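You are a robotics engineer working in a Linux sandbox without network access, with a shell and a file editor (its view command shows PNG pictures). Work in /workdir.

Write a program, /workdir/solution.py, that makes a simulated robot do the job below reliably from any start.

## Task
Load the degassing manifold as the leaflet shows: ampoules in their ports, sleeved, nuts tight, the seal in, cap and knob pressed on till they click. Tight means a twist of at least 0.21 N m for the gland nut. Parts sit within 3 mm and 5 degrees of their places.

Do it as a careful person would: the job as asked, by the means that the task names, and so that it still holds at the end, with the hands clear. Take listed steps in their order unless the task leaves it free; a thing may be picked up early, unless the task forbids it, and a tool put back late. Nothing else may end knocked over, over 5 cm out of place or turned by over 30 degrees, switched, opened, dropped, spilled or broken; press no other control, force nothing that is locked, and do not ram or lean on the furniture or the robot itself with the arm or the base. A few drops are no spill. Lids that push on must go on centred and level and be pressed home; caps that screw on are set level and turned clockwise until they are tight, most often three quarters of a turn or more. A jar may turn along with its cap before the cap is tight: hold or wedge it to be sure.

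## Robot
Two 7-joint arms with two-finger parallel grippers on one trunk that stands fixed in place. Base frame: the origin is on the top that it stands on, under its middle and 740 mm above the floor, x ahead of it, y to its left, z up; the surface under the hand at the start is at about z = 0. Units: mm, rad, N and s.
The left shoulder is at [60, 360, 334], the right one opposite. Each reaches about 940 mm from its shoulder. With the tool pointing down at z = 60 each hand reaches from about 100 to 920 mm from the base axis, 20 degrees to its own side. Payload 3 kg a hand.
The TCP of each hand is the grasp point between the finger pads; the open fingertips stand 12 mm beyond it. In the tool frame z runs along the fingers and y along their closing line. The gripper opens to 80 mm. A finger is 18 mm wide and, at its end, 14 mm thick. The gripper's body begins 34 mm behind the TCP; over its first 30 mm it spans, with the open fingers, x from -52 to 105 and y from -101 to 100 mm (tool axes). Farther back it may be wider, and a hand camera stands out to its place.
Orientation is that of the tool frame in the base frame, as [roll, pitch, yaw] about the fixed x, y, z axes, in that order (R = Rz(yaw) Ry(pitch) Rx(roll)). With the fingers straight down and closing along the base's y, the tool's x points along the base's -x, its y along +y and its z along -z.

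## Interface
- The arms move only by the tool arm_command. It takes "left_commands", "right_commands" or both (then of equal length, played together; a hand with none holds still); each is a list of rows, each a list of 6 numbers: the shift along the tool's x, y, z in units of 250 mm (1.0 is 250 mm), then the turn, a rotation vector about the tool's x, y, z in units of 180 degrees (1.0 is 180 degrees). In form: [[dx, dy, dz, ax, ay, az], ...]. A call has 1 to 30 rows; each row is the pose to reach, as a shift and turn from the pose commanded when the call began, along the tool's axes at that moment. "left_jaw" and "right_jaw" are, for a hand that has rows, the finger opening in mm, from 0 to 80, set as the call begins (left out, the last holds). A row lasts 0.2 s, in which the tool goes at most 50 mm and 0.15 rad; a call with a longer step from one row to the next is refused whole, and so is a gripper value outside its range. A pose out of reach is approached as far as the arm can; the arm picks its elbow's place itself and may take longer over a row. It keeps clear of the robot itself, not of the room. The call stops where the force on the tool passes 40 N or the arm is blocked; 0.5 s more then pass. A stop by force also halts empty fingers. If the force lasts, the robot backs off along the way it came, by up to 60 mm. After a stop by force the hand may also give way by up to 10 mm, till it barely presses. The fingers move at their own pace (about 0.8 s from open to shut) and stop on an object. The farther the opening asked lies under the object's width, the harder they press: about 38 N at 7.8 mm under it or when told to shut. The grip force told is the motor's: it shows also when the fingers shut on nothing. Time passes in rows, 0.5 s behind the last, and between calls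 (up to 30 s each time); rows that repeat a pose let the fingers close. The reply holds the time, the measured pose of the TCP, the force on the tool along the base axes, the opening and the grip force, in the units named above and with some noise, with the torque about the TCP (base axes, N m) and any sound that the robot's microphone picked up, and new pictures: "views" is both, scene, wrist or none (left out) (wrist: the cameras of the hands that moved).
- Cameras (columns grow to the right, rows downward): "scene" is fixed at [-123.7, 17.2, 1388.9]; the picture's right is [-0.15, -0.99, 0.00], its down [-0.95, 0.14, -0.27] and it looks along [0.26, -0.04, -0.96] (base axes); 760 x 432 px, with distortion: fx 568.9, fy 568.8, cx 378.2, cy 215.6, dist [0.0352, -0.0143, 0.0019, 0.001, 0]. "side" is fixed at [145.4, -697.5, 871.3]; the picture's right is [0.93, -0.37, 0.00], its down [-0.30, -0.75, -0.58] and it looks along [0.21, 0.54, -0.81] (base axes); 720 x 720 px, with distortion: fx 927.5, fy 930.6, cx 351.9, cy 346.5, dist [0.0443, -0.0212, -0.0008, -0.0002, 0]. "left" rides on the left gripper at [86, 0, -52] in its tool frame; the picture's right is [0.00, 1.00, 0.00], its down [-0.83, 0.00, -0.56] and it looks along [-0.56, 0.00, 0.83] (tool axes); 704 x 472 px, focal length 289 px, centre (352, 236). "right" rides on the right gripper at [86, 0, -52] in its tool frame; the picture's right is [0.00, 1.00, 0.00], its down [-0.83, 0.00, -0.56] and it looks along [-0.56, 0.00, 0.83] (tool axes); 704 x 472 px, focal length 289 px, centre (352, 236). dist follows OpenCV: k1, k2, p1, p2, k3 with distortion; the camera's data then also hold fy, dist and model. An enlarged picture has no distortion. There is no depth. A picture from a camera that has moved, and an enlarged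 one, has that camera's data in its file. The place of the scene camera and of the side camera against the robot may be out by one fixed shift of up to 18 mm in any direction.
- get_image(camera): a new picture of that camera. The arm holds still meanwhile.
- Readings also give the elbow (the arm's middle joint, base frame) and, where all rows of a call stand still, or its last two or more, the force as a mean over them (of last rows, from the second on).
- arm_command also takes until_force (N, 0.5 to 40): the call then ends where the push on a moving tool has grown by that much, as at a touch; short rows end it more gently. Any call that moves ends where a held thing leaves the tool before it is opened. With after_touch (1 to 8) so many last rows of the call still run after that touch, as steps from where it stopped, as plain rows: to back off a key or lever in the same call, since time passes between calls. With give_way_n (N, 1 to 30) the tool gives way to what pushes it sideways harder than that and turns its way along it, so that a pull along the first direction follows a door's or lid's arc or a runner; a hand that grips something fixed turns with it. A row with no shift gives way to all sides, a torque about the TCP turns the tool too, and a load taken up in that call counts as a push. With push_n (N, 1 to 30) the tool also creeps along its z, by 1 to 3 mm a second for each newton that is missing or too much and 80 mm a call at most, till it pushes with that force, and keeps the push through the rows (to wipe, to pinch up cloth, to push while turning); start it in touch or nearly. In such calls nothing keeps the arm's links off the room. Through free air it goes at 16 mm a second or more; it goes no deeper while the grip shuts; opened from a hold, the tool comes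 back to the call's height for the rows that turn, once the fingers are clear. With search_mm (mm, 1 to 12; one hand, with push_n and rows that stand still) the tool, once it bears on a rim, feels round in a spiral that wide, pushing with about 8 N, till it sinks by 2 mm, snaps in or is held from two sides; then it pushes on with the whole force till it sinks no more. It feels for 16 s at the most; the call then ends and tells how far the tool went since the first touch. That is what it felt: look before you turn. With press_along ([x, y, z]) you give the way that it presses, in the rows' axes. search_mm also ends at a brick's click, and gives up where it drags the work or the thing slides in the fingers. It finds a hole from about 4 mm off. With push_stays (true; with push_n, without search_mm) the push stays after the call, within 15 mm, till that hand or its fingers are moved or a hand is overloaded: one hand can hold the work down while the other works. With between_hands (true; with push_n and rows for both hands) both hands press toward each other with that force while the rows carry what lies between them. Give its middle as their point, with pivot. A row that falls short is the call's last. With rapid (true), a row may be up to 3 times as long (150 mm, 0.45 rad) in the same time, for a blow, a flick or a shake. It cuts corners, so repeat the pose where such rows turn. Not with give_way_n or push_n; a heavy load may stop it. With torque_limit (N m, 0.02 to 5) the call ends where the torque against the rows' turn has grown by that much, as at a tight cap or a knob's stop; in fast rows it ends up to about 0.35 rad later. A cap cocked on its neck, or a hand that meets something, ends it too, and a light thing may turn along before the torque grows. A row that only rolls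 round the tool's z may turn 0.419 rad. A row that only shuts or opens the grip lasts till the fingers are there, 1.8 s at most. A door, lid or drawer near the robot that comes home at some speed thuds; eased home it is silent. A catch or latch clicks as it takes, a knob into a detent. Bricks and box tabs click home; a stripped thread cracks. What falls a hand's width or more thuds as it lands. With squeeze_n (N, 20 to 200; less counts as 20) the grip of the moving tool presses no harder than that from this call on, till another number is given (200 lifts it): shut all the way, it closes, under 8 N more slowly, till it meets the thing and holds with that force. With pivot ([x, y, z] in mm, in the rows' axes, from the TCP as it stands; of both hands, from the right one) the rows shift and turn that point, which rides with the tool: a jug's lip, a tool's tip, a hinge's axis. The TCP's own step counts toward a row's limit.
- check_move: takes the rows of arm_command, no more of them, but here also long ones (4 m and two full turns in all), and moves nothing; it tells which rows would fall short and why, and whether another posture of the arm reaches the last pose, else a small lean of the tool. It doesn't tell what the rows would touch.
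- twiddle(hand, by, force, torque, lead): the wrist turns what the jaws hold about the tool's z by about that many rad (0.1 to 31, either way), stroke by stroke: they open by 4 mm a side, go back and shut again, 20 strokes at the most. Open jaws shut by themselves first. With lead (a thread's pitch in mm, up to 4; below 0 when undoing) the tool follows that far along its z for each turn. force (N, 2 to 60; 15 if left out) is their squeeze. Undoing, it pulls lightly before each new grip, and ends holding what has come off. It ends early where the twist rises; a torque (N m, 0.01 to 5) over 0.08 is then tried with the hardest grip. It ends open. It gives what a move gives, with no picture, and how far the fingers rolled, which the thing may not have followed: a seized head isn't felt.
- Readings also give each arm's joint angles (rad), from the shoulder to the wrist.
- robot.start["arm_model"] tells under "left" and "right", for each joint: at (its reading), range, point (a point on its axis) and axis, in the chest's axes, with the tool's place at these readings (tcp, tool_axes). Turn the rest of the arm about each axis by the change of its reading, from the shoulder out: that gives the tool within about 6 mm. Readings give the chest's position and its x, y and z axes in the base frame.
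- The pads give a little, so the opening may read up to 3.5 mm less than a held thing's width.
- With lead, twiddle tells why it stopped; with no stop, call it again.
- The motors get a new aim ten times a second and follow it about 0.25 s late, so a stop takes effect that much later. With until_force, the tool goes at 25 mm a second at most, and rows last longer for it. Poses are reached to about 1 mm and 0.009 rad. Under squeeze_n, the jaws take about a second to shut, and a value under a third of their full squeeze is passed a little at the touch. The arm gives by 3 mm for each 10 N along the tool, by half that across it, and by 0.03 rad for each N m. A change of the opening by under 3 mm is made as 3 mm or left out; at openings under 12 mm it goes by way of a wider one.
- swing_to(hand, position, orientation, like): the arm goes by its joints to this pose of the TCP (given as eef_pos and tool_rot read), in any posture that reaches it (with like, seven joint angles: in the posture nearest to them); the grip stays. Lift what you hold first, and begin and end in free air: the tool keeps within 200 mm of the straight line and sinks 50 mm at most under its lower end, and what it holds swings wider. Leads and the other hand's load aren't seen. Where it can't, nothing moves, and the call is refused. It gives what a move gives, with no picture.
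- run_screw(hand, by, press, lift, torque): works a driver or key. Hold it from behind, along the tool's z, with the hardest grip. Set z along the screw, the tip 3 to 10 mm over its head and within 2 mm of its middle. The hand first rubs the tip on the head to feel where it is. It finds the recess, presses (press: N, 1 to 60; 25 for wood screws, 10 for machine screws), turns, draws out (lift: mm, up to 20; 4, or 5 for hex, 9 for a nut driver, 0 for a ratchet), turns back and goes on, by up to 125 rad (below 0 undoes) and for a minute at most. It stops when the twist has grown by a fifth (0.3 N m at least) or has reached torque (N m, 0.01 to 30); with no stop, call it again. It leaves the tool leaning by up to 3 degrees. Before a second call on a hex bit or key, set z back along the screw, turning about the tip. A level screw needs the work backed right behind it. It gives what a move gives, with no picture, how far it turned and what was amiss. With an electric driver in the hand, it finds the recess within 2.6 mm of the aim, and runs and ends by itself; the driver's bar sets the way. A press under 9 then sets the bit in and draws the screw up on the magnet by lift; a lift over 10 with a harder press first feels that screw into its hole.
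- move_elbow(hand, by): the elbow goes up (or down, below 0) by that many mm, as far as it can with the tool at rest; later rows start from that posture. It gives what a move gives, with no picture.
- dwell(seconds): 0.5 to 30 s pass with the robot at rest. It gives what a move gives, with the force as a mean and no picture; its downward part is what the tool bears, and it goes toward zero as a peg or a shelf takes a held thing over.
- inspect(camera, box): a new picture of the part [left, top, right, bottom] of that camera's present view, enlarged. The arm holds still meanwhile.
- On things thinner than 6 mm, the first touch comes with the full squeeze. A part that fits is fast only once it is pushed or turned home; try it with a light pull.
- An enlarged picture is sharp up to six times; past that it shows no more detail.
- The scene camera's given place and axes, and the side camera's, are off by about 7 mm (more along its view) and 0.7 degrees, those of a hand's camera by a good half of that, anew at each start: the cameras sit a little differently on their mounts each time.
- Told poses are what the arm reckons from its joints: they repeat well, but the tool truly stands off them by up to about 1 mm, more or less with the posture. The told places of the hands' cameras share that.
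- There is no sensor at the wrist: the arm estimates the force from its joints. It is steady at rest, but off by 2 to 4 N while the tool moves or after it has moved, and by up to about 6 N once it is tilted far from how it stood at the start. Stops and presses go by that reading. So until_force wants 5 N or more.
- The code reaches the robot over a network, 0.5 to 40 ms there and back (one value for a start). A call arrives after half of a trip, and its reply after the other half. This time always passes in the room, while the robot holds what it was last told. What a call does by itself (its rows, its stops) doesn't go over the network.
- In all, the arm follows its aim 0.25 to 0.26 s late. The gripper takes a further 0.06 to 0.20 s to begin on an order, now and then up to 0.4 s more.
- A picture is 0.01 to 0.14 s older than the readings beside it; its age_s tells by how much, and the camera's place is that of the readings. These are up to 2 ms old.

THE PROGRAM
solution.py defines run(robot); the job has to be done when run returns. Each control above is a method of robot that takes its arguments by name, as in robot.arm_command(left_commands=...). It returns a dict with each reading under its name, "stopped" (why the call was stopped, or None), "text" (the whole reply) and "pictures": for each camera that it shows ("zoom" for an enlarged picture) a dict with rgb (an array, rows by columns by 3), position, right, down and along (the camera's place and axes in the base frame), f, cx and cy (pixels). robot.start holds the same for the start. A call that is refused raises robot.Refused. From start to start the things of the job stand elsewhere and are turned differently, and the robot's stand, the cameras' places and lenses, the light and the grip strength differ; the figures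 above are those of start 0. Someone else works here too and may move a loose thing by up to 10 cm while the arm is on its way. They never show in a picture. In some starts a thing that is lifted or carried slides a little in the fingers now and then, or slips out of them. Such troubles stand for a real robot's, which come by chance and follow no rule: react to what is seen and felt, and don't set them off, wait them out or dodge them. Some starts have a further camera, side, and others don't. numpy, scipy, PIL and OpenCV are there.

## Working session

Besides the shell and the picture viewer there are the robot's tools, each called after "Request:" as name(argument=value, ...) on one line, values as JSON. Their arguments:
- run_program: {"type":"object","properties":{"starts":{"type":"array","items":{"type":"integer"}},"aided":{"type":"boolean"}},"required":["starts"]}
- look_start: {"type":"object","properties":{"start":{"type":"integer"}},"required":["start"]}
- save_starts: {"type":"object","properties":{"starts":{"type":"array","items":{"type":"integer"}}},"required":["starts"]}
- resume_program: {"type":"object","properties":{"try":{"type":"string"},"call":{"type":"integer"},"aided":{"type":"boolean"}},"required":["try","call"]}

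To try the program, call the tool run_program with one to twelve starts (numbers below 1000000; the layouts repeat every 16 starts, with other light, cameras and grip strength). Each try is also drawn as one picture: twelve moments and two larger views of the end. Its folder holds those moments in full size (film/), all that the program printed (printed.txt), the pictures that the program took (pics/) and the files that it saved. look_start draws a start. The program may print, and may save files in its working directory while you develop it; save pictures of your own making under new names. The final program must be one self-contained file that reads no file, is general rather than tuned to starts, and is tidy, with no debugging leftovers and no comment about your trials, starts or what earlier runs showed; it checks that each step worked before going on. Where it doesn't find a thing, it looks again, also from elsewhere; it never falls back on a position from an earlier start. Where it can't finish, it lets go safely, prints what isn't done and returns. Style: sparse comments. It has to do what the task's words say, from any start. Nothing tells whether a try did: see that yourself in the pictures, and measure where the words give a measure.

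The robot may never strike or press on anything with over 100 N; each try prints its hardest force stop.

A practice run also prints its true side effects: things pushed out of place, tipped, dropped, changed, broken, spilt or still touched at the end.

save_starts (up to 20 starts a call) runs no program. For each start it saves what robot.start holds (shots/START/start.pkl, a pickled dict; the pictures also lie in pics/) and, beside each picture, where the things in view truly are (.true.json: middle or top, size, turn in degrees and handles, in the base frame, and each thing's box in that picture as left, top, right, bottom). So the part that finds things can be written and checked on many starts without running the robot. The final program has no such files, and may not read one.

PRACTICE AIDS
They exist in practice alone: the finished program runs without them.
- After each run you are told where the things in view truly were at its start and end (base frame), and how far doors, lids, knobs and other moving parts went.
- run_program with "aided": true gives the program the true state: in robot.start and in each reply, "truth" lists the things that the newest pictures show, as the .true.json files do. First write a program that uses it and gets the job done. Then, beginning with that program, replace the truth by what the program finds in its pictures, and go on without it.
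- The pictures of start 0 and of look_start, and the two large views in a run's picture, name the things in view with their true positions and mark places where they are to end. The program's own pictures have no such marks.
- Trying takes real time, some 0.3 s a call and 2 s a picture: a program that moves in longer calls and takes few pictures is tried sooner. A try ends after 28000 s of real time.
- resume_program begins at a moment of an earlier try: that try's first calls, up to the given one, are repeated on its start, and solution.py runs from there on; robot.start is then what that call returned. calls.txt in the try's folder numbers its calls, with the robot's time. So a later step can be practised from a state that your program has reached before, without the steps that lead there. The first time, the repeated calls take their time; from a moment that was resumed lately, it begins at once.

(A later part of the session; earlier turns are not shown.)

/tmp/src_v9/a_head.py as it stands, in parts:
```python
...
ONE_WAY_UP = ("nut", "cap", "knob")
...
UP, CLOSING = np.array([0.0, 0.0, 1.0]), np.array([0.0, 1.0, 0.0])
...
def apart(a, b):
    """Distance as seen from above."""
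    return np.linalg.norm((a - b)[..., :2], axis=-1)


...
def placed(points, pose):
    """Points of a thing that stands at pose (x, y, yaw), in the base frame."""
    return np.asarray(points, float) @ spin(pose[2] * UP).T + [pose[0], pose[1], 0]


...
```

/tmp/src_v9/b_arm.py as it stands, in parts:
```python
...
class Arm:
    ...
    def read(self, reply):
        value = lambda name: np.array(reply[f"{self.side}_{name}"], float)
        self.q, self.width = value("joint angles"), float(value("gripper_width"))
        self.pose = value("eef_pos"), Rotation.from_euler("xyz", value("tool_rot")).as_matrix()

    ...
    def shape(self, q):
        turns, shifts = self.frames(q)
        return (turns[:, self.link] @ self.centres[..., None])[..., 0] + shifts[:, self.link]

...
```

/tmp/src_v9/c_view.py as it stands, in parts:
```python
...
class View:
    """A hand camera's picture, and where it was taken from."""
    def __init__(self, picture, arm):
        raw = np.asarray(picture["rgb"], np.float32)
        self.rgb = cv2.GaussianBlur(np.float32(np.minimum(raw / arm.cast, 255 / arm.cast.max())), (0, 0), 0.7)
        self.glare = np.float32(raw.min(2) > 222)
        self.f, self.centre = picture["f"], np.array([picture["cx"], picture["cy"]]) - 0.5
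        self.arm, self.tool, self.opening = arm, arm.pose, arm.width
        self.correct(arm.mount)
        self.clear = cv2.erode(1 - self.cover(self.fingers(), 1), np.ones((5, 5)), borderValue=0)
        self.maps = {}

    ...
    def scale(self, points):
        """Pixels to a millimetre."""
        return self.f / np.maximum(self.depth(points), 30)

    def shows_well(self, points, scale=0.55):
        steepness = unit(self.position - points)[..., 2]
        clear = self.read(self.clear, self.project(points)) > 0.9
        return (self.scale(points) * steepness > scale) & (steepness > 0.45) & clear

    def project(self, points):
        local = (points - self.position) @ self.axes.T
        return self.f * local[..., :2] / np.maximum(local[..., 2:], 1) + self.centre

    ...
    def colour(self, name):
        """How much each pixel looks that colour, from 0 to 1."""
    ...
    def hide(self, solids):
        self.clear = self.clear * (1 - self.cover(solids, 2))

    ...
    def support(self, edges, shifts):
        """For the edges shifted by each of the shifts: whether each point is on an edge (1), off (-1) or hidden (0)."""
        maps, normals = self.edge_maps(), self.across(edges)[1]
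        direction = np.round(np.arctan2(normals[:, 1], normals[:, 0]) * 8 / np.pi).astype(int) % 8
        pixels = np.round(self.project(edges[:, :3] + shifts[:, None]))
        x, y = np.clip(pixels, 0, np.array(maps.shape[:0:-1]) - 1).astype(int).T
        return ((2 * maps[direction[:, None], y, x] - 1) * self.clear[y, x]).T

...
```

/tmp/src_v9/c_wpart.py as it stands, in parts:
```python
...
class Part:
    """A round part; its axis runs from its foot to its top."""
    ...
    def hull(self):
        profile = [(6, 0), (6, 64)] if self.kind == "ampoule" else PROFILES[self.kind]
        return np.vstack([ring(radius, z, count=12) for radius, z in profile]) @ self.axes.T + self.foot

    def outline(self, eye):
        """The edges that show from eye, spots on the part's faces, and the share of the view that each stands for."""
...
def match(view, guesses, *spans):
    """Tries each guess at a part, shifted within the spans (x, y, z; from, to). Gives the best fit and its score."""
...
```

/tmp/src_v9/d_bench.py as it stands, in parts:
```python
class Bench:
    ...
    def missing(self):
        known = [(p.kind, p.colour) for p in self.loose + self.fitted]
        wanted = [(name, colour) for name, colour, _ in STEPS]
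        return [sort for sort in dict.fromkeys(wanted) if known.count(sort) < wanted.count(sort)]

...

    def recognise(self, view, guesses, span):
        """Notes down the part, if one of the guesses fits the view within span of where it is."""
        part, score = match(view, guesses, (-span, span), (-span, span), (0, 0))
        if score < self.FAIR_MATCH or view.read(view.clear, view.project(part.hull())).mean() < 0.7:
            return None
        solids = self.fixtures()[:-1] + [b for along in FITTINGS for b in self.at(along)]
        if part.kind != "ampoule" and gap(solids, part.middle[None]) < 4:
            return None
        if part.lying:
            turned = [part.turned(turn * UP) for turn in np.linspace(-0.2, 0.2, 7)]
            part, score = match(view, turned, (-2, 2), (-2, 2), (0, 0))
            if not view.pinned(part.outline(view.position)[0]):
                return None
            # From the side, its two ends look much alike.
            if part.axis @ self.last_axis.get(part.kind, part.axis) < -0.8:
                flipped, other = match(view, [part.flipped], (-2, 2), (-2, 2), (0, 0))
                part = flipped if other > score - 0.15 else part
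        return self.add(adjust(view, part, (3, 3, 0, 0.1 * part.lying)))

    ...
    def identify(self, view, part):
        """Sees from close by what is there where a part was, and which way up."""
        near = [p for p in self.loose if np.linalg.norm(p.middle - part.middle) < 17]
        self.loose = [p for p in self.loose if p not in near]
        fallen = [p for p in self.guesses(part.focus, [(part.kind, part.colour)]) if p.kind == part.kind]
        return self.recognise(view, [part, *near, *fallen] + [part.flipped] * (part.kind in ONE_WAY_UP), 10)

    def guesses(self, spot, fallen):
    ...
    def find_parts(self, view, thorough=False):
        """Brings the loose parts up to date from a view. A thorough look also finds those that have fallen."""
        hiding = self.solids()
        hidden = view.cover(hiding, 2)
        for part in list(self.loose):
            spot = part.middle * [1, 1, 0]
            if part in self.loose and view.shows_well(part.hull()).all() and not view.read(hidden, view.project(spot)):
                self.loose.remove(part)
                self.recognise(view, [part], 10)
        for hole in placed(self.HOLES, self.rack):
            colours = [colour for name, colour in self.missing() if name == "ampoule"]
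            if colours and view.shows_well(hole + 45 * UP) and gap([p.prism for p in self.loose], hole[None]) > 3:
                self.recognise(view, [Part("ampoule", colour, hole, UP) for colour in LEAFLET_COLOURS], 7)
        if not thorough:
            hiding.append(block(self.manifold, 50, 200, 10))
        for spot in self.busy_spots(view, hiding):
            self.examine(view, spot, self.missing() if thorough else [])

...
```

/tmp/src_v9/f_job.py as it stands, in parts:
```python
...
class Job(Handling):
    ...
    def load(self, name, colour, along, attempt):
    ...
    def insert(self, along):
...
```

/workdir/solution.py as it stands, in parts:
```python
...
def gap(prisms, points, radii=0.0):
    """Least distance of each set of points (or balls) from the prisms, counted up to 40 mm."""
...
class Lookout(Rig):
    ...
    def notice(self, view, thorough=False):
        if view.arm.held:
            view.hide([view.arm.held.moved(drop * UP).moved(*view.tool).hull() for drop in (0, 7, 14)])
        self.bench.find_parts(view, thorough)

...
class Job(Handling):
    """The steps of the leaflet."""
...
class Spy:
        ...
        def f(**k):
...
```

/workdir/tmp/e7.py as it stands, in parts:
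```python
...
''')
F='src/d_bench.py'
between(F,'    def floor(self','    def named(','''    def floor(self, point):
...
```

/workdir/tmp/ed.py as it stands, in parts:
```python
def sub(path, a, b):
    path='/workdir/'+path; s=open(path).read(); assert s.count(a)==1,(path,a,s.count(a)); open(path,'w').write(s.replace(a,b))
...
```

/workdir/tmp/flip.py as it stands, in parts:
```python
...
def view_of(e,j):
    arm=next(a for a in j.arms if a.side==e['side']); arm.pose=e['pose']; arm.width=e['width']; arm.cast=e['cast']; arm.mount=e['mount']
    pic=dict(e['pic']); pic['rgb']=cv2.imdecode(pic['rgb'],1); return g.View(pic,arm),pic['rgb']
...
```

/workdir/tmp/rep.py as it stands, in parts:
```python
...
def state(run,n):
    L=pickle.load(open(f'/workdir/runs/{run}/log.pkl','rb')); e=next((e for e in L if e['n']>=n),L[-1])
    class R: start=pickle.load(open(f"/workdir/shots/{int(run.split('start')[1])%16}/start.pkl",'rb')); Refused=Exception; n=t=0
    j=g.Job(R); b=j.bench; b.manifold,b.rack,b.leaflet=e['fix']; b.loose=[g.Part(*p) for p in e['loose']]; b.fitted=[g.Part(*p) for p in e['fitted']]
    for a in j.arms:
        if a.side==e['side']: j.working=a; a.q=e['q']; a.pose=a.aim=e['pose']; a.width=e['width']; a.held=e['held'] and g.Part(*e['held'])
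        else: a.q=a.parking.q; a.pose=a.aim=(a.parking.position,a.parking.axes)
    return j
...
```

```bash
cd /workdir && cat src/a_head.py; cat tmp/flip.py tmp/rep.py tmp/am.py tmp/ed.py; cat dev/log.py
```

```text
"""Loads the degassing manifold as its leaflet shows, guided by the two hand cameras."""
from collections import namedtuple
from dataclasses import dataclass, replace

import cv2
import numpy as np
from scipy.sparse.csgraph import dijkstra
from scipy.spatial.transform import Rotation

# Sizes in mm. grip: TCP over the part's foot; entry and seat: its foot as it meets its place and when home;
# doubt: how far over its seat it may read and yet be let go.
Kind = namedtuple("Kind", "colour radius height grip squeeze entry seat doubt push")
KINDS = {
    "ampoule": Kind(None, 6, 64, 45, 20, 54, 38, 6, 7),
    "sleeve": Kind("white", 10, 12, 16, 20, 102, 54, 4, 7),
    "nut": Kind("brass", 15, 23, 20, 30, 102, 51.5, 2.5, 7),
    "seal": Kind("brown", 14, 12, 16.5, 25, 58, 54, 2, 12),
    "cap": Kind("blue", 18, 20, 16, 60, 66, 49, 4, 22),
    "knob": Kind("orange", 15, 18, 16, 60, 66, 54, 4, 24),
}
# What shows of each kind, as radius and height from its foot up. Of an ampoule, that is its band.
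PROFILES = {
    "ampoule": [(6.1, 36.9), (6.1, 58.2)],
    "sleeve": [(6.5, 0), (10, 0), (10, 12), (6.5, 12)],
    "nut": [(10.8, 0), (15, 0), (15.5, 23), (6.6, 23)],
    "seal": [(14, 5.3), (14, 7.3), (13.3, 8.3), (7.5, 8.3), (7.5, 12.3), (4.9, 12.3)],
    "cap": [(15.5, 0), (18, 0), (18, 19), (17, 20), (0, 20)],
    "knob": [(4.5, 0.7), (15, 0.7), (15, 16.6), (13, 18.6), (0, 18.6)],
    "port": [(10.25, 38), (10.25, 54), (7, 54)],
    "gauge": [(15, 55), (15, 58), (8.7, 58)],
    "vent": [(12, 38), (12, 52), (4, 52), (4, 66), (0, 66)],
}
# Places along the manifold, from its middle.
PORTS = (93, 31, -31, -93)
GAUGE, VENT = 155, -155
FITTINGS = {**dict.fromkeys(PORTS, "port"), GAUGE: "gauge", VENT: "vent"}
LEAFLET_COLOURS = ("green", "red", "yellow", "blue")
STEPS = ([("ampoule", colour, along) for colour, along in zip(LEAFLET_COLOURS, PORTS)]
         + [(name, KINDS[name].colour, along) for name in ("sleeve", "nut") for along in PORTS]
         + [("seal", "brown", GAUGE), ("cap", "blue", GAUGE), ("knob", "orange", VENT)])
ONE_WAY_UP = ("nut", "cap", "knob")
NUT_HOME = 47.5
UP, CLOSING = np.array([0.0, 0.0, 1.0]), np.array([0.0, 1.0, 0.0])
CAMERA_PLACE = np.array([86.4, 0, -51.5])
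CAMERA_AXES = np.array([[0, 1, 0], [-0.8274, 0, -0.5616], [-0.5616, 0, 0.8274]])


class Mishap(Exception):
    """A step did not work and may be tried again."""


class Impasse(Exception):
    """The job cannot go on."""


def unit(v):
    return v / np.linalg.norm(v, axis=-1, keepdims=True)


def level(v):
    return unit(v * [1, 1, 0])


def apart(a, b):
    """Distance as seen from above."""
    return np.linalg.norm((a - b)[..., :2], axis=-1)


def wrap(angle):
    return (angle + np.pi) % (2 * np.pi) - np.pi


def spin(rotvec):
    return Rotation.from_rotvec(rotvec).as_matrix()


def tool_axes(yaw, lean=0.0):
    """Fingers down; at yaw 0 the camera is on the robot's side, and a positive lean raises it."""
    return spin(np.multiply.outer(yaw, UP)) @ np.diag([-1.0, 1, -1]) @ spin([0, lean, 0])


def grid(*axes):
    return np.stack(np.meshgrid(*axes, indexing="ij"), -1).reshape(-1, len(axes)).astype(float)


def placed(points, pose):
    """Points of a thing that stands at pose (x, y, yaw), in the base frame."""
    return np.asarray(points, float) @ spin(pose[2] * UP).T + [pose[0], pose[1], 0]


def block(pose, half_x, half_y, top):
    return placed(grid([-half_x, half_x], [-half_y, half_y], [0, top]), pose)


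def ring(radius, z, y=0.0, count=36):
    angle = np.arange(count) * 2 * np.pi / count
    return np.c_[radius * np.cos(angle), y + radius * np.sin(angle), np.full(count, z)]


import sys,glob; sys.path.insert(0,'/workdir/tmp')
from rep import *
import cv2,re
def view_of(e,j):
    arm=next(a for a in j.arms if a.side==e['side']); arm.pose=e['pose']; arm.width=e['width']; arm.cast=e['cast']; arm.mount=e['mount']
    pic=dict(e['pic']); pic['rgb']=cv2.imdecode(pic['rgb'],1); return g.View(pic,arm),pic['rgb']
if __name__=='__main__':
  tiles=[]
  for run in sorted(glob.glob('/workdir/runs/050_*')):
    run=run.split('/')[-1]; L=pickle.load(open(f'/workdir/runs/{run}/log.pkl','rb')); j=state(run,100)
    for l in open(f'/workdir/runs/{run}/out.txt'):
        m=re.match(r'(\d+) \S+ put <(\w+) (\w+) \[([^\]]*)\] \[([^\]]*)\]',l)
        if not m: continue
        p=g.Part(m.group(3),m.group(2),np.array(m.group(4).split(),float),g.unit(np.array(m.group(5).split(),float)))
        if not p.lying or p.kind not in g.ONE_WAY_UP: continue
        e=next(e for e in L if e['n']>int(m.group(1)) and e['by']=='approach'); v,rgb=view_of(e,j)
        sc=[g.match(v,[q.turned(t*g.UP) for t in np.linspace(-.3,.3,7)],(-10,10),(-10,10),(0,0))[1] for q in (p,p.flipped)]
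        print(run,e['n'],p.kind,np.round(sc,2),'eye.axis',round(g.unit(v.position-p.middle)@p.axis,2))
        x,y=v.project(p.middle).astype(int); tiles.append(cv2.resize(rgb[max(y-60,0):y+60,max(x-60,0):x+60],(160,160))[...,::-1])
  while len(tiles)%7: tiles.append(tiles[0]*0)
  cv2.imwrite('/workdir/tmp/o.png',np.vstack([np.hstack(tiles[i:i+7]) for i in range(0,len(tiles),7)]))
import sys,pickle,types,time,os,numpy as np
os.makedirs('/tmp/rep',exist_ok=True); os.chdir('/tmp/rep')
G={}; exec(compile(open('/workdir/solution.py').read(),'solution.py','exec'),G); g=types.SimpleNamespace(**G)
def state(run,n):
    L=pickle.load(open(f'/workdir/runs/{run}/log.pkl','rb')); e=next((e for e in L if e['n']>=n),L[-1])
    class R: start=pickle.load(open(f"/workdir/shots/{int(run.split('start')[1])%16}/start.pkl",'rb')); Refused=Exception; n=t=0
    j=g.Job(R); b=j.bench; b.manifold,b.rack,b.leaflet=e['fix']; b.loose=[g.Part(*p) for p in e['loose']]; b.fitted=[g.Part(*p) for p in e['fitted']]
    for a in j.arms:
        if a.side==e['side']: j.working=a; a.q=e['q']; a.pose=a.aim=e['pose']; a.width=e['width']; a.held=e['held'] and g.Part(*e['held'])
        else: a.q=a.parking.q; a.pose=a.aim=(a.parking.position,a.parking.axes)
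    return j
def near(j,x,y): return min(j.bench.loose,key=lambda p:np.hypot(p.middle[0]-x,p.middle[1]-y))
if __name__=='__main__':
  for run,n,x,y in (('045_start66',180,164,384),('045_start82',150,7,250),('045_start138',282,128,264),('045_start138',84,128,264)):
    j=state(run,n); p=near(j,x,y); print(p); W=j.ways_out(p); print(np.round(W[:,:2]).astype(int).tolist())
    for s in W[:3]:
        t=time.time(); P=sorted(j.drag_plans(p,s),key=lambda p:p.cost); print(s,len(P),P[:2],round(time.time()-t,1))
import sys,glob; sys.path.insert(0,'/workdir/tmp')
from flip import *
run='055_start290'; L=pickle.load(open(f'/workdir/runs/{run}/log.pkl','rb')); j=state(run,100); tiles=[]
for e in L[:40]:
    if e['by'] not in ('scan','<listcomp>','gaze'): continue
    v,rgb=view_of(e,j); holes=g.placed(j.bench.HOLES,j.bench.rack); r=[]
    for h in holes:
        if v.shows_well(h+45*g.UP):
            p,s=g.match(v,[g.Part('ampoule',c,h,g.UP) for c in g.LEAFLET_COLOURS],(-7,7),(-7,7),(0,0)); r.append((p.colour,np.round(p.foot[:2]-h[:2]).tolist(),round(s,2)))
        else: r.append(None)
    if any(r):
        print(e['n'],e['by'],np.round(v.position),r)
        if len(tiles)<4:
            x,y=v.project(holes.mean(0)+45*g.UP).astype(int); R=int(110*v.scale(holes[0])); im=cv2.copyMakeBorder(rgb,400,400,400,400,0)[y+400-R:y+400+R,x+400-R:x+400+R]; tiles.append(cv2.resize(im,(360,360))[...,::-1])
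cv2.imwrite('/workdir/tmp/o.png',np.hstack(tiles))
def sub(path, a, b):
    path='/workdir/'+path; s=open(path).read(); assert s.count(a)==1,(path,a,s.count(a)); open(path,'w').write(s.replace(a,b))
def between(path, a, b, new):
    path='/workdir/'+path; s=open(path).read(); assert s.count(a)==1,(path,a,s.count(a)); i=s.index(a); j=s.index(b,i+1) if b else len(s); open(path,'w').write(s[:i]+new+s[j:])

import pickle, time, traceback, sys
OUT = open('out.txt', 'w'); LOG = []
np.set_printoptions(precision=2, suppress=True, linewidth=200)
class Spy:
    def __init__(s, robot): s.r = robot; s.start = robot.start; s.Refused = robot.Refused; s.n = 0; s.t = 0; s.last = None
    def __getattr__(s, name):
        def f(**k):
            s.n += 1
            try: r = getattr(s.r, name)(**k)
            except s.Refused as e:
                print(s.n, 'REFUSED', name, {a: np.round(b, 2) for a, b in k.items() if a in ('position', 'like')}, e, file=OUT, flush=True); raise
            s.t = r.get('time', s.t); s.last = r
            extra = [l for l in r['text'].split('\n') if l and not l.startswith(('left_', 'right_', 'left joints', 'right joints', 'chest', 'time'))]
            if 'passed its limit' in r['text'] or 'blocked' in r['text']:
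                h = 'left' if 'left hand' in r['text'] else 'right'
                print(s.n, 'FORCE', name, [l[:260] for l in extra if 'stopped' in l], *[np.array(r[h + x]) for x in ('_eef_pos', '_joint angles', '_ft_force')], 'goal', np.array(k.get('like', 0)), file=OUT)
            extra = [l[:70] for l in extra if 'by as much as was asked' not in l and 'by the amount asked' not in l and 'stops so far' not in l]
            if name not in ('get_image', 'inspect') and extra: print(s.n, s.t, name, extra, file=OUT, flush=True)
            return r
        return f
Part.__repr__ = lambda p: f'<{p.colour} {p.kind} {np.round(p.foot, 1)} {np.round(p.axis, 2)}>'
Arm.__repr__ = lambda a: a.side
Plan.__repr__ = lambda p: f'<{p.arm} cost {p.cost:.1f} at {np.round(p.position)} z {p.axes[:, 2]} y {p.axes[:, 1]} open {p.opening}>'
Rig.note = lambda s, *a: print(s.robot.n, s.robot.t, *a, file=OUT, flush=True)
def hook(cls, name, before=None, after=None):
    old = getattr(cls, name)
    def new(s, *a, **k):
        if before: before(s, *a, **k)
        r = old(s, *a, **k)
        if after: after(s, r, *a, **k)
        return r
    new.__name__ = name; setattr(cls, name, new)
def logged(s, r, arm, points=None):
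    pic = dict(list(s.robot.last['pictures'].values())[0]); pic['rgb'] = cv2.imencode('.png', np.asarray(pic['rgb']))[1]; b = s.bench
    t = lambda p: p and (p.kind, p.colour, p.foot, p.axis)
    LOG.append(dict(n=s.robot.n, by=sys._getframe(2).f_code.co_name, pic=pic, side=arm.side, pose=arm.pose, q=arm.q, width=arm.width, truth=s.robot.last.get('truth'), cast=arm.cast, mount=arm.mount,
                    held=t(arm.held), step=s.to_do[:1], fix=(b.manifold, b.rack, b.leaflet), loose=[t(p) for p in b.loose], fitted=[t(p) for p in b.fitted]))
hook(Rig, 'look', after=logged)
hook(Job, 'load', lambda s, *a: s.note('== load', *a, 'cpu', round(time.process_time(), 1)))
hook(Rig, 'swing', after=lambda s, r, arm, q: s.note('  swing', r, arm.side, np.round(arm.aim[0]), q))
hook(Lookout, 'survey', after=lambda s, r: s.note('survey', s.bench.manifold, s.bench.rack, s.bench.leaflet, [a.mount for a in s.arms], *s.bench.loose, 'missing', s.bench.missing(), sep='\n') if 0 else s.note('survey', s.bench.manifold, s.bench.rack, s.bench.leaflet, [a.mount for a in s.arms], s.bench.loose, 'missing', s.bench.missing()))
hook(Lookout, 'gaze', lambda s, *a: s.note('gaze', *a, s.bench.missing()))
hook(Lookout, 'look_again', lambda s, p: s.note('  again', p, 'missing', s.bench.missing()))
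hook(Handling, 'approach', after=lambda s, r, plan, part: s.note('approach', part, r[1], r[0]))
hook(Handling, 'put', after=lambda s, r, plan, there: s.note('put', there, plan))
hook(Handling, 'pick', after=lambda s, r, plan, part: s.note('picked', plan.arm.held, plan.arm.width))
plain_run = run
def run(robot):
    try: plain_run(Spy(robot)); print('END', file=OUT, flush=True)
    except Exception as e:
        print('FAILED', traceback.format_exc(), file=OUT, flush=True); print('FAILED', repr(e))
    pickle.dump(LOG, open('log.pkl', 'wb'))
```

```bash
cd /workdir && cat > tmp/kn.py <<'EOF'
import sys,glob; sys.path.insert(0,'/workdir/tmp')
from flip import *
run='055_start260'; L=pickle.load(open(f'/workdir/runs/{run}/log.pkl','rb')); j=state(run,100); tiles=[]
for e in L:
    if e['n']>330: break
    if e['by'] not in ('scan','<listcomp>','gaze','approach'): continue
    v,rgb=view_of(e,j); p=g.Part('knob','orange',np.array([213.,-303,0]),g.UP)
    px=v.project(p.middle)
    if not (20<px[0]<rgb.shape[1]-20 and 20<px[1]<rgb.shape[0]-20): continue
    q,s=g.match(v,[p],(-10,10),(-10,10),(0,0))
    ed,spots,sh=q.outline(v.position)
    tint=(v.read(v.colour('orange'),v.project(spots))*sh).sum()
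    sup=v.support(ed,np.zeros((1,3)))[0]
    clear=v.read(v.clear,v.project(q.hull())).mean()
    col=(v.read(v.rgb,v.project(spots))*sh[:,None]).sum(0)
    print(e['n'],e['by'],e['side'],np.round(v.position),np.round(q.foot,1),'score',round(s,2),'tint',round(tint,2),'sup',(sup>0).sum(),(sup<0).sum(),len(ed),'clear',round(clear,2),np.round(col), 'scale',round(v.scale(p.middle),2))
    if len(tiles)<18:
        x,y=px.astype(int); R=int(45*v.scale(p.middle)); im=cv2.copyMakeBorder(rgb,400,400,400,400,0)[y+400-R:y+400+R,x+400-R:x+400+R]; im=cv2.resize(im,(200,200))[...,::-1].copy(); cv2.putText(im,f"{e['n']} {s:.2f}",(3,15),0,.5,(0,0,255),1); tiles.append(im)
while len(tiles)%6: tiles.append(tiles[0]*0)
cv2.imwrite('/workdir/tmp/o.png',np.vstack([np.hstack(tiles[i:i+6]) for i in range(0,len(tiles),6)]))
EOF
python3 tmp/kn.py; grep -v swing runs/055_start260/out.txt | head -60 | cut -c1-220
```

```text
20 scan right [ 252. -104.  421.] [ 213.  -303.5    0. ] score 0.63 tint 0.36 sup 56 0 56 clear 1.0 [198. 156. 121.] scale 1.24
40 gaze left [ 504. -307.  268.] [ 215.5 -302.5    0. ] score 0.8 tint 0.45 sup 56 0 56 clear 1.0 [200. 160. 132.] scale 0.94
76 gaze left [ 253. -261.  268.] [ 213.  -303.5    0. ] score 0.21 tint 0.17 sup 56 0 56 clear 1.0 [228. 213. 183.] scale 1.14
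79 gaze left [ 381. -369.  268.] [ 214. -303.    0.] score 0.49 tint 0.18 sup 46 10 56 clear 1.0 [226. 207. 189.] scale 1.24
82 approach left [ 299. -282.   90.] [ 212.3 -303.3    0. ] score 0.31 tint 0.62 sup 37 19 56 clear 1.0 [218. 166.  97.] scale 2.43
85 gaze left [ 240. -277.  268.] [ 213.  -303.5    0. ] score 0.73 tint 0.12 sup 56 0 56 clear 1.0 [233. 222. 207.] scale 1.14
88 approach left [ 287. -285.  114.] [ 213.  -303.4    0. ] score 0.11 tint 0.24 sup 46 10 56 clear 1.0 [228. 190. 123.] scale 2.23
91 gaze left [ 241. -279.  269.] [ 213.5 -304.     0. ] score 0.53 tint 0.14 sup 56 0 56 clear 1.0 [232. 220. 202.] scale 1.14
94 approach left [ 286. -325.  114.] [ 213. -303.    0.] score 0.1 tint 0.27 sup 42 14 56 clear 1.0 [224. 196. 157.] scale 2.23
97 gaze left [ 220. -279.  269.] [ 213.5 -304.5    0. ] score 0.04 tint 0.1 sup 56 0 56 clear 1.0 [233. 224. 199.] scale 1.13
100 gaze left [ 275. -461.  269.] [ 212.5 -304.5    0. ] score 0.77 tint 0.29 sup 56 0 56 clear 1.0 [220. 189. 166.] scale 1.09
103 approach left [ 268. -251.  114.] [ 212.3 -303.4    0. ] score 0.39 tint 0.39 sup 45 11 56 clear 1.0 [213. 166. 108.] scale 2.24
106 gaze left [ 241. -279.  268.] [ 213.5 -303.5    0. ] score 0.59 tint 0.12 sup 56 0 56 clear 1.0 [235. 223. 205.] scale 1.14
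109 approach left [ 303. -316.   77.] [ 212.7 -303.3    0. ] score -0.14 tint 0.15 sup 36 20 56 clear 1.0 [209. 191. 160.] scale 2.57
112 gaze left [ 241. -278.  268.] [ 213.5 -304.     0. ] score 0.73 tint 0.13 sup 56 0 56 clear 1.0 [232. 221. 207.] scale 1.14
115 approach left [ 283. -251.   89.] [ 212.3 -303.7    0. ] score 0.24 tint 0.29 sup 44 12 56 clear 1.0 [216. 186. 137.] scale 2.45
118 gaze left [ 241. -278.  268.] [ 213.5 -304.     0. ] score 0.53 tint 0.14 sup 56 0 56 clear 1.0 [232. 220. 203.] scale 1.15
121 approach left [ 292. -260.   76.] [ 213. -303.    0.] score 0.28 tint 0.46 sup 38 18 56 clear 1.0 [199. 157.  92.] scale 2.6
124 gaze left [ 241. -279.  268.] [ 214.  -303.5    0. ] score 0.45 tint 0.13 sup 56 0 56 clear 1.0 [232. 221. 202.] scale 1.14
127 gaze left [ 102. -180.  269.] [ 211.  -303.5    0. ] score 0.4 tint 0.97 sup 25 0 56 clear 0.35 [200. 111.  57.] scale 1.03
131 gaze left [ 311. -495.  269.] [ 215. -304.    0.] score 0.35 tint 0.32 sup 26 1 56 clear 0.4 [189. 159. 132.] scale 0.99
135 gaze left [ 427. -312.  268.] [ 211.5 -305.     0. ] score 0.15 tint 0.12 sup 21 10 56 clear 0.75 [226. 214. 205.] scale 0.99
156 gaze right [ 622. -315.  283.] [ 210.  -303.5    0. ] score 0.51 tint 0.5 sup 46 10 56 clear 1.0 [187. 147. 102.] scale 0.92
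199 gaze left [ 227. -285.  203.] [ 213.  -303.5    0. ] score 0.44 tint 0.07 sup 56 0 56 clear 1.0 [239. 228. 207.] scale 1.51
202 gaze left [ 276. -412.  203.] [ 214. -303.    0.] score 0.74 tint 0.3 sup 56 0 56 clear 1.0 [227. 196. 170.] scale 1.47
205 approach left [ 183. -318.  150.] [ 213.4 -303.8    0. ] score 0.1 tint 0.12 sup 56 0 56 clear 1.0 [238. 219. 154.] scale 2.06
208 gaze left [ 220. -279.  269.] [ 213.5 -303.     0. ] score 0.31 tint 0.08 sup 56 0 56 clear 1.0 [236. 227. 207.] scale 1.13
211 gaze left [ 267. -465.  269.] [ 213. -304.    0.] score 0.74 tint 0.33 sup 56 0 56 clear 1.0 [217. 184. 157.] scale 1.08
214 approach left [ 184. -319.  150.] [ 213.4 -303.8    0. ] score 0.15 tint 0.15 sup 56 0 56 clear 1.0 [238. 206. 141.] scale 2.05
217 gaze left [ 241. -278.  269.] [ 213.5 -304.     0. ] score 0.16 tint 0.15 sup 56 0 56 clear 1.0 [231. 218. 190.] scale 1.14
221 gaze left [  98. -178.  268.] [ 211.5 -303.     0. ] score 0.56 tint 0.33 sup 56 0 56 clear 1.0 [228. 184. 116.] scale 1.07
225 approach left [ 300. -329.   66.] [ 213.  -302.7    0. ] score 0.26 tint 0.35 sup 39 17 56 clear 1.0 [201. 170. 124.] scale 2.73
228 gaze left [ 240. -278.  268.] [ 213.5 -304.     0. ] score 0.72 tint 0.12 sup 56 0 56 clear 1.0 [233. 222. 207.] scale 1.15
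231 approach left [ 193. -313.  155.] [ 213.4 -303.8    0. ] score 0.07 tint 0.11 sup 56 0 56 clear 1.0 [239. 216. 153.] scale 2.06
234 gaze left [ 221. -279.  268.] [ 213.5 -303.5    0. ] score 0.03 tint 0.09 sup 56 0 56 clear 1.0 [235. 226. 197.] scale 1.13
237 gaze left [ 336. -447.  268.] [ 214.5 -303.5    0. ] score 0.6 tint 0.35 sup 43 2 56 clear 0.95 [212. 180. 156.] scale 1.0
243 approach right [ 314. -286.   96.] [ 211.8 -303.4    0. ] score 0.27 tint 0.66 sup 35 21 56 clear 1.0 [178. 128.  80.] scale 2.15
249 gaze left [ 220. -278.  268.] [ 213.  -304.5    0. ] score 0.03 tint 0.09 sup 56 0 56 clear 1.0 [235. 226. 197.] scale 1.13
252 gaze left [ 319. -437.  269.] [ 214.  -303.5    0. ] score 0.74 tint 0.28 sup 55 1 56 clear 1.0 [220. 190. 165.] scale 1.12
256 approach left [ 193. -313.  156.] [ 213.8 -303.4    0. ] score 0.07 tint 0.11 sup 56 0 56 clear 1.0 [239. 212. 150.] scale 2.05
260 gaze left [ 241. -311.  268.] [ 214.  -302.5    0. ] score 0.68 tint 0.07 sup 55 1 56 clear 1.0 [235. 228. 219.] scale 1.16
266 approach right [ 315. -285.   96.] [ 213. -303.    0.] score 0.27 tint 0.67 sup 35 21 56 clear 1.0 [186. 128.  79.] scale 2.14
272 gaze left [ 220. -279.  269.] [ 212.5 -302.5    0. ] score 0.11 tint 0.06 sup 55 1 56 clear 1.0 [236. 228. 205.] scale 1.12
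275 gaze left [ 271. -463.  269.] [ 213. -304.    0.] score 0.76 tint 0.31 sup 56 0 56 clear 1.0 [220. 188. 165.] scale 1.09
280 approach right [ 196. -318.  170.] [ 213.9 -302.1    0. ] score 0.91 tint 0.98 sup 55 1 56 clear 1.0 [201. 127.  84.] scale 1.85
34 39.6 gaze [94.17 80.02 12.  ] 280 [('cap', 'blue')]
37 45.3 gaze [ 528.46 -304.08   12.  ] 280 [('cap', 'blue')]
40 51.3 gaze [  6.  202.3  12. ] 280 [('cap', 'blue')]
45 61.8 survey [336.27   0.02  -0.  ] [454.52  -1.06  -0.  ] [534.69  -0.81  -0.  ] [array([-9.73,  1.7 ,  8.42, -0.  ,  0.01,  0.01]), array([ 1.45, -4.04, -2.64,  0.  ,  0.  , -0.  ])] [<yellow ampoule [455.7 -63.2   0
45 61.8 free <white sleeve [369.5 380.3   0. ] [0. 0. 1.]> <right cost 1.6 at [371. 379.  71.] z [-0.21  0.21 -0.96] y [0.71 0.71 0.  ] open 36.0>
49 71.6 approach <white sleeve [369.5 380.3   0. ] [0. 0. 1.]> <white sleeve [369.6 380.6   0. ] [0. 0. 1.]> <right cost 1.6 at [371. 379.  71.] z [-0.21  0.21 -0.96] y [0.71 0.71 0.  ] open 36.0>
54 78.9 picked <white sleeve [-3.5  0.  15.5] [ 0.3  -0.   -0.95]> 20.0
61 91.5 put <white sleeve [186.3 175.    0. ] [0. 0. 1.]> <right cost 0.8 at [187. 176.  71.] z [-0.26 -0.15 -0.96] y [-0.5   0.87  0.  ] open 36.0>
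61 91.5 free <brass nut [ 302.9 -428.     0. ] [0. 0. 1.]> <left cost 1.3 at [ 304. -426.   71.] z [-0.11 -0.27 -0.96] y [ 0.92 -0.38  0.  ] open 46.0>
66 104.0 approach <brass nut [ 302.9 -428.     0. ] [0. 0. 1.]> <brass nut [ 302.5 -429.3    0. ] [0. 0. 1.]> <left cost 1.3 at [ 303. -428.   71.] z [-0.11 -0.27 -0.96] y [ 0.92 -0.38  0.  ] open 46.0>
71 111.1 picked <brass nut [ 2.8 -0.1 16.1] [-0.3   0.01 -0.96]> 30.8
73 116.7 MISHAP clear_corners 0 the part slipped out of the fingers
73 116.7 gaze [ 237.82 -276.52   12.  ] 280 [('nut', 'brass')]
76 121.2 gaze [ 387.69 -390.75   12.  ] 280 [('knob', 'orange')]
79 141.0 free <orange knob [ 213.2 -303.1    0. ] [0. 0. 1.]> <left cost 1.9 at [ 215. -303.   71.] z [-0.29 -0.08 -0.96] y [ 0.26 -0.97  0.  ] open 46.0>
82 155.1 MISHAP clear_corners 1 the knob has been moved
82 155.1 gaze [ 224.88 -293.9    12.  ] 280 [('knob', 'orange')]
85 160.3 free <orange knob [ 212.7 -302.7    0. ] [0. 0. 1.]> <left cost 2.0 at [ 213. -303.   71.] z [ 0.  0. -1.] y [ 0.26 -0.97  0.  ] open 46.0>
88 166.5 MISHAP clear_corners 2 the knob has been moved
88 166.5 gaze [ 224.88 -293.9    12.  ] 280 [('knob', 'orange')]
91 170.9 free <orange knob [ 212.6 -303.3    0. ] [0. 0. 1.]> <left cost 2.1 at [ 213. -303.   71.] z [ 0.  0. -1.] y [-0.26 -0.97  0.  ] open 46.0>
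94 177.8 MISHAP clear_corners 3 the knob has been moved
94 177.8 gaze [ 224.88 -293.9    12.  ] 280 [('knob', 'orange')]
97 183.0 gaze [ 282.57 -483.41   12.  ] 280 [('knob', 'orange')]
100 187.1 free <orange knob [ 213.2 -304.     0. ] [0. 0. 1.]> <left cost 2.8 at [ 213. -304.   71.] z [ 0.  0. -1.] y [ 0.71 -0.71  0.  ] open 46.0>
103 195.4 MISHAP clear_corners 4 the knob has been moved
103 195.4 gaze [ 224.88 -293.9    12.  ] 280 [('knob', 'orange')]
106 199.1 free <orange knob [ 213.2 -302.8    0. ] [0. 0. 1.]> <left cost 2.4 at [ 216. -303.   71.] z [-0.43  0.06 -0.9 ] y [-0.13 -0.99  0.  ] open 46.0>
109 207.6 MISHAP clear_corners 5 the knob has been moved
109 207.6 gaze [ 224.88 -293.9    12.  ] 280 [('knob', 'orange')]
112 213.4 free <orange knob [ 212.9 -303.1    0. ] [0. 0. 1.]> <left cost 3.0 at [ 214. -302.   71.] z [-0.23 -0.18 -0.96] y [ 0.61 -0.79  0.  ] open 46.0>
115 220.9 MISHAP clear_corners 6 the knob has been moved
115 220.9 gaze [ 224.88 -293.9    12.  ] 280 [('knob', 'orange')]
118 225.2 free <orange knob [ 212.8 -303.     0. ] [0. 0. 1.]> <left cost 3.3 at [ 215. -302.   71.] z [-0.38 -0.22 -0.9 ] y [ 0.5  -0.87  0.  ] open 46.0>
121 234.3 MISHAP clear_corners 7 the knob has been moved
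121 234.3 gaze [ 224.88 -293.9    12.  ] 280 [('knob', 'orange')]
124 239.7 gaze [  76.43 -180.34   12.  ] 280 [('knob', 'orange')]
127 243.5 gaze [ 324.44 -483.31   12.  ] 280 [('knob', 'orange')]
131 252.5 gaze [ 422.94 -294.1    12.  ] 280 [('knob', 'orange')]
135 257.5 gaze [ -79.47 -197.35   12.  ] 280 [('knob', 'orange')]
141 276.5 gaze [ -54.44 -518.87   12.  ] 280 [('knob', 'orange')]
147 293.4 gaze [407.86  82.88  12.  ] 280 [('knob', 'orange')]
152 305.0 gaze [ 645.42 -317.9    12.  ] 280 [('knob', 'orange')]
156 310.1 gaze [ 44.67 140.69  12.  ] 280 [('knob', 'orange')]
160 316.6 gaze [ 619.09 -514.53   12.  ] 280 [('knob', 'orange')]
164 323.1 gaze [445.15 267.9   12.  ] 280 [('knob', 'orange')]
168 329.1 gaze [-95.45 249.11  12.  ] 280 [('knob', 'orange')]
174 344.0 gaze [327.33 436.02  12.  ] 280 [('knob', 'orange')]
178 352.6 gaze [676.67 253.35  12.  ] 280 [('knob', 'orange')]
183 360.6 gaze [-110.    400.02   12.  ] 280 [('knob', 'orange')]
191 374.6 gaze [145.22 495.24  12.  ] 280 [('knob', 'orange')]
195 379.9 gaze [ 211.36 -299.07   12.  ] 215 [('knob', 'orange')]
199 388.3 gaze [ 263.33 -434.65   12.  ] 215 [('knob', 'orange')]
202 402.6 free <orange knob [ 213.3 -303.     0. ] [0. 0. 1.]> <left cost 4.1 at [ 218. -300.   71.] z [-0.49 -0.28 -0.83] y [-0.5   0.87  0.  ] open 46.0>
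205 410.8 MISHAP clear_corners 8 the knob has been moved
205 410.8 gaze [ 224.88 -293.9    12.  ] 280 [('knob', 'orange')]
208 414.4 gaze [ 273.89 -487.76   12.  ] 280 [('knob', 'orange')]
211 418.4 free <orange knob [ 213.5 -303.8    0. ] [0. 0. 1.]> <left cost 4.2 at [ 219. -301.   71.] z [-0.49 -0.28 -0.83] y [-0.5   0.87  0.  ] open 46.0>
214 427.9 MISHAP clear_corners 9 the knob has been moved
214 427.9 gaze [ 224.88 -293.9    12.  ] 280 [('knob', 'orange')]
```

View /workdir/tmp/o.png

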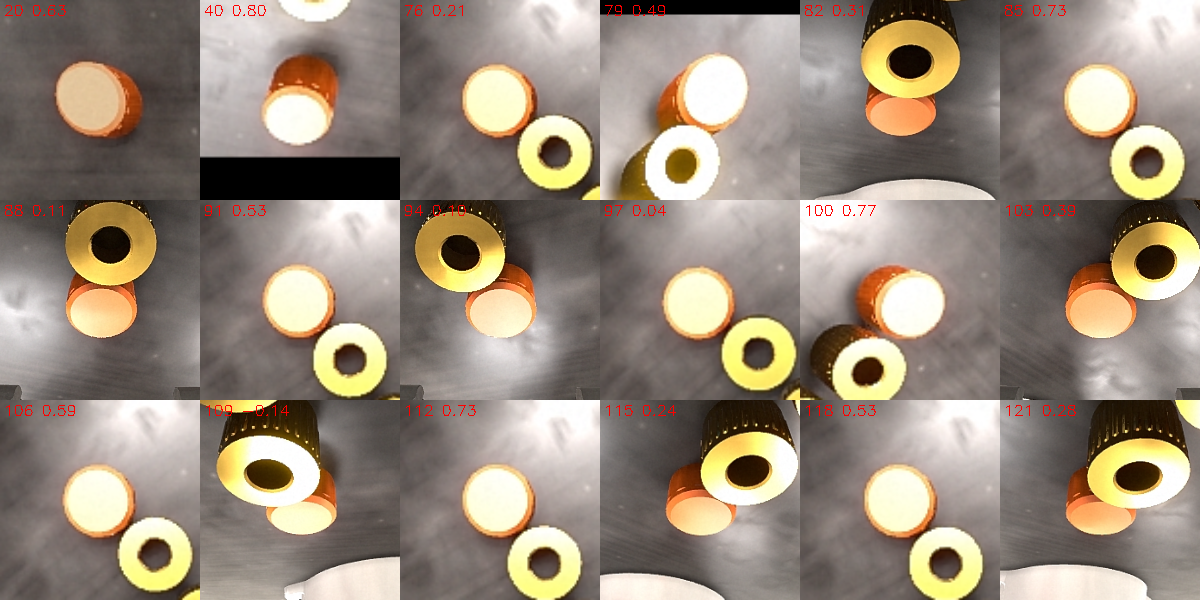

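```bash
cd /workdir && cp solution.py /tmp/solution_055.py && cat > tmp/e1.py <<'EOF'
from ed import *
sub('src/c_view.py','self.glare = np.float32(raw.min(2) > 222)','self.glare = np.float32(raw.max(2) > 228)')
sub('src/a_head.py','from collections import namedtuple\n','from collections import namedtuple\nfrom copy import copy\n')
sub('src/d_bench.py','''    def recognise(self, view, guesses, span):
        """Notes down the part, if one of the guesses fits the view within span of where it is."""
        part, score = match(view, guesses, (-span, span), (-span, span), (0, 0))
        if score < self.FAIR_MATCH or view.read(view.clear, view.project(part.hull())).mean() < 0.7:
''','''    def before(self, view, part):
        """The corners of the loose parts that stand between the camera and a part."""
        return [p.hull() for p in self.loose if apart(p.middle, view.position) < apart(part.middle, view.position) - 10]

    def recognise(self, view, guesses, span, hiding=()):
        """Notes down the part, if one of the guesses fits the view within span of where it is."""
        clear, view = view.clear, copy(view)
        view.hide(hiding)
        part, score = match(view, guesses, (-span, span), (-span, span), (0, 0))
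        if score < self.FAIR_MATCH or view.read(clear, view.project(part.hull())).mean() < 0.7:
''')
sub('src/d_bench.py','''        return self.recognise(view, [part, *near, *fallen] + [part.flipped] * (part.kind in ONE_WAY_UP), 10)
''','''        guesses = [part, *near, *fallen] + [part.flipped] * (part.kind in ONE_WAY_UP)
        return self.recognise(view, guesses, 10, self.before(view, part))
''')
sub('src/d_bench.py','''                self.recognise(view, [part], 10)
        for hole in placed(self.HOLES, self.rack):
            colours = [colour for name, colour in self.missing() if name == "ampoule"]
            if colours and view.shows_well(hole + 45 * UP) and gap([p.prism for p in self.loose], hole[None]) > 3:
''','''                self.recognise(view, [part], 10, self.before(view, part))
        for hole in placed(self.HOLES, self.rack):
            if "ampoule" in dict(self.missing()) and view.shows_well(hole + 45 * UP):
''')
EOF
cd tmp && python3 e1.py && cd .. && bash dev/build.sh log && cat > tmp/ab.py <<'EOF'
import sys,pickle,types,time,os,glob,numpy as np,cv2
cv2.setNumThreads(1)
os.makedirs('/tmp/rep',exist_ok=True); os.chdir('/tmp/rep')
def load(p):
    G={}; exec(compile(open(p).read(),p,'exec'),G); return types.SimpleNamespace(**G)
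V=[load('/tmp/solution_055.py'),load('/workdir/solution.py')]
for run in sys.argv[1:]:
    L=pickle.load(open(f'/workdir/runs/{run}/log.pkl','rb'))
    class R: start=pickle.load(open(f"/workdir/shots/{int(run.split('start')[1])%16}/start.pkl",'rb')); Refused=Exception; n=t=0
    J=[g.Job(R) for g in V]; count=0; t0=time.time()
    first=next(e for e in L if e['by'] in('gaze','approach'))
    for e in L:
        if e['by'] not in ('scan','<listcomp>','gaze','approach'): continue
        res=[]
        for g,j in zip(V,J):
            b=j.bench; b.manifold,b.rack,b.leaflet=(e if e['n']>=first['n'] else first)['fix']; b.loose=[g.Part(*p) for p in e['loose']]; b.fitted=[g.Part(*p) for p in e['fitted']]
            arm=next(a for a in j.arms if a.side==e['side']); arm.pose=e['pose']; arm.width=e['width']; arm.cast=e['cast']; arm.mount=e['mount']; arm.held=e['held'] and g.Part(*e['held'])
            pic=dict(e['pic']); pic['rgb']=cv2.imdecode(pic['rgb'],1); v=g.View(pic,arm)
            j.notice(v, e['by']=='gaze' and e['n']>60); res.append(list(b.loose))
        count+=1
        same=lambda p,q: (p.kind,p.colour)==(q.kind,q.colour) and np.linalg.norm(p.middle-q.middle)<3 and p.axis@q.axis>0.9
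        lost=[p for p in res[0] if not any(same(p,q) for q in res[1])]; new=[p for p in res[1] if not any(same(p,q) for q in res[0])]
        known=lambda p: any(p.kind==q[0] and p.colour==q[1] and np.linalg.norm(p.foot-q[2])<6 for f in L if f['n']>e['n'] and f['by']=='approach' for q in f['loose'])
        if lost or new: print(run,e['n'],e['by'],'OLD',[(p,known(p)) for p in lost],'NEW',[(p,known(p)) for p in new],flush=True)
    print(run,'views',count,round(time.time()-t0),flush=True)
EOF
A=$(ls runs | grep -E '^055_' | awk 'NR%2==1'); B=$(ls runs | grep -E '^055_' | awk 'NR%2==0'); export OMP_NUM_THREADS=1 OPENBLAS_NUM_THREADS=1
(python3 tmp/ab.py $A > /tmp/ab_a.txt 2>&1 &  python3 tmp/ab.py $B > /tmp/ab_b.txt 2>&1; wait); cat /tmp/ab_a.txt /tmp/ab_b.txt | cut -c1-260
```

```text
1805 solution.py
Still running in the background as job /tmp/bash_jobs.1000/fe98ebdf6f1f (pid 15391).
```

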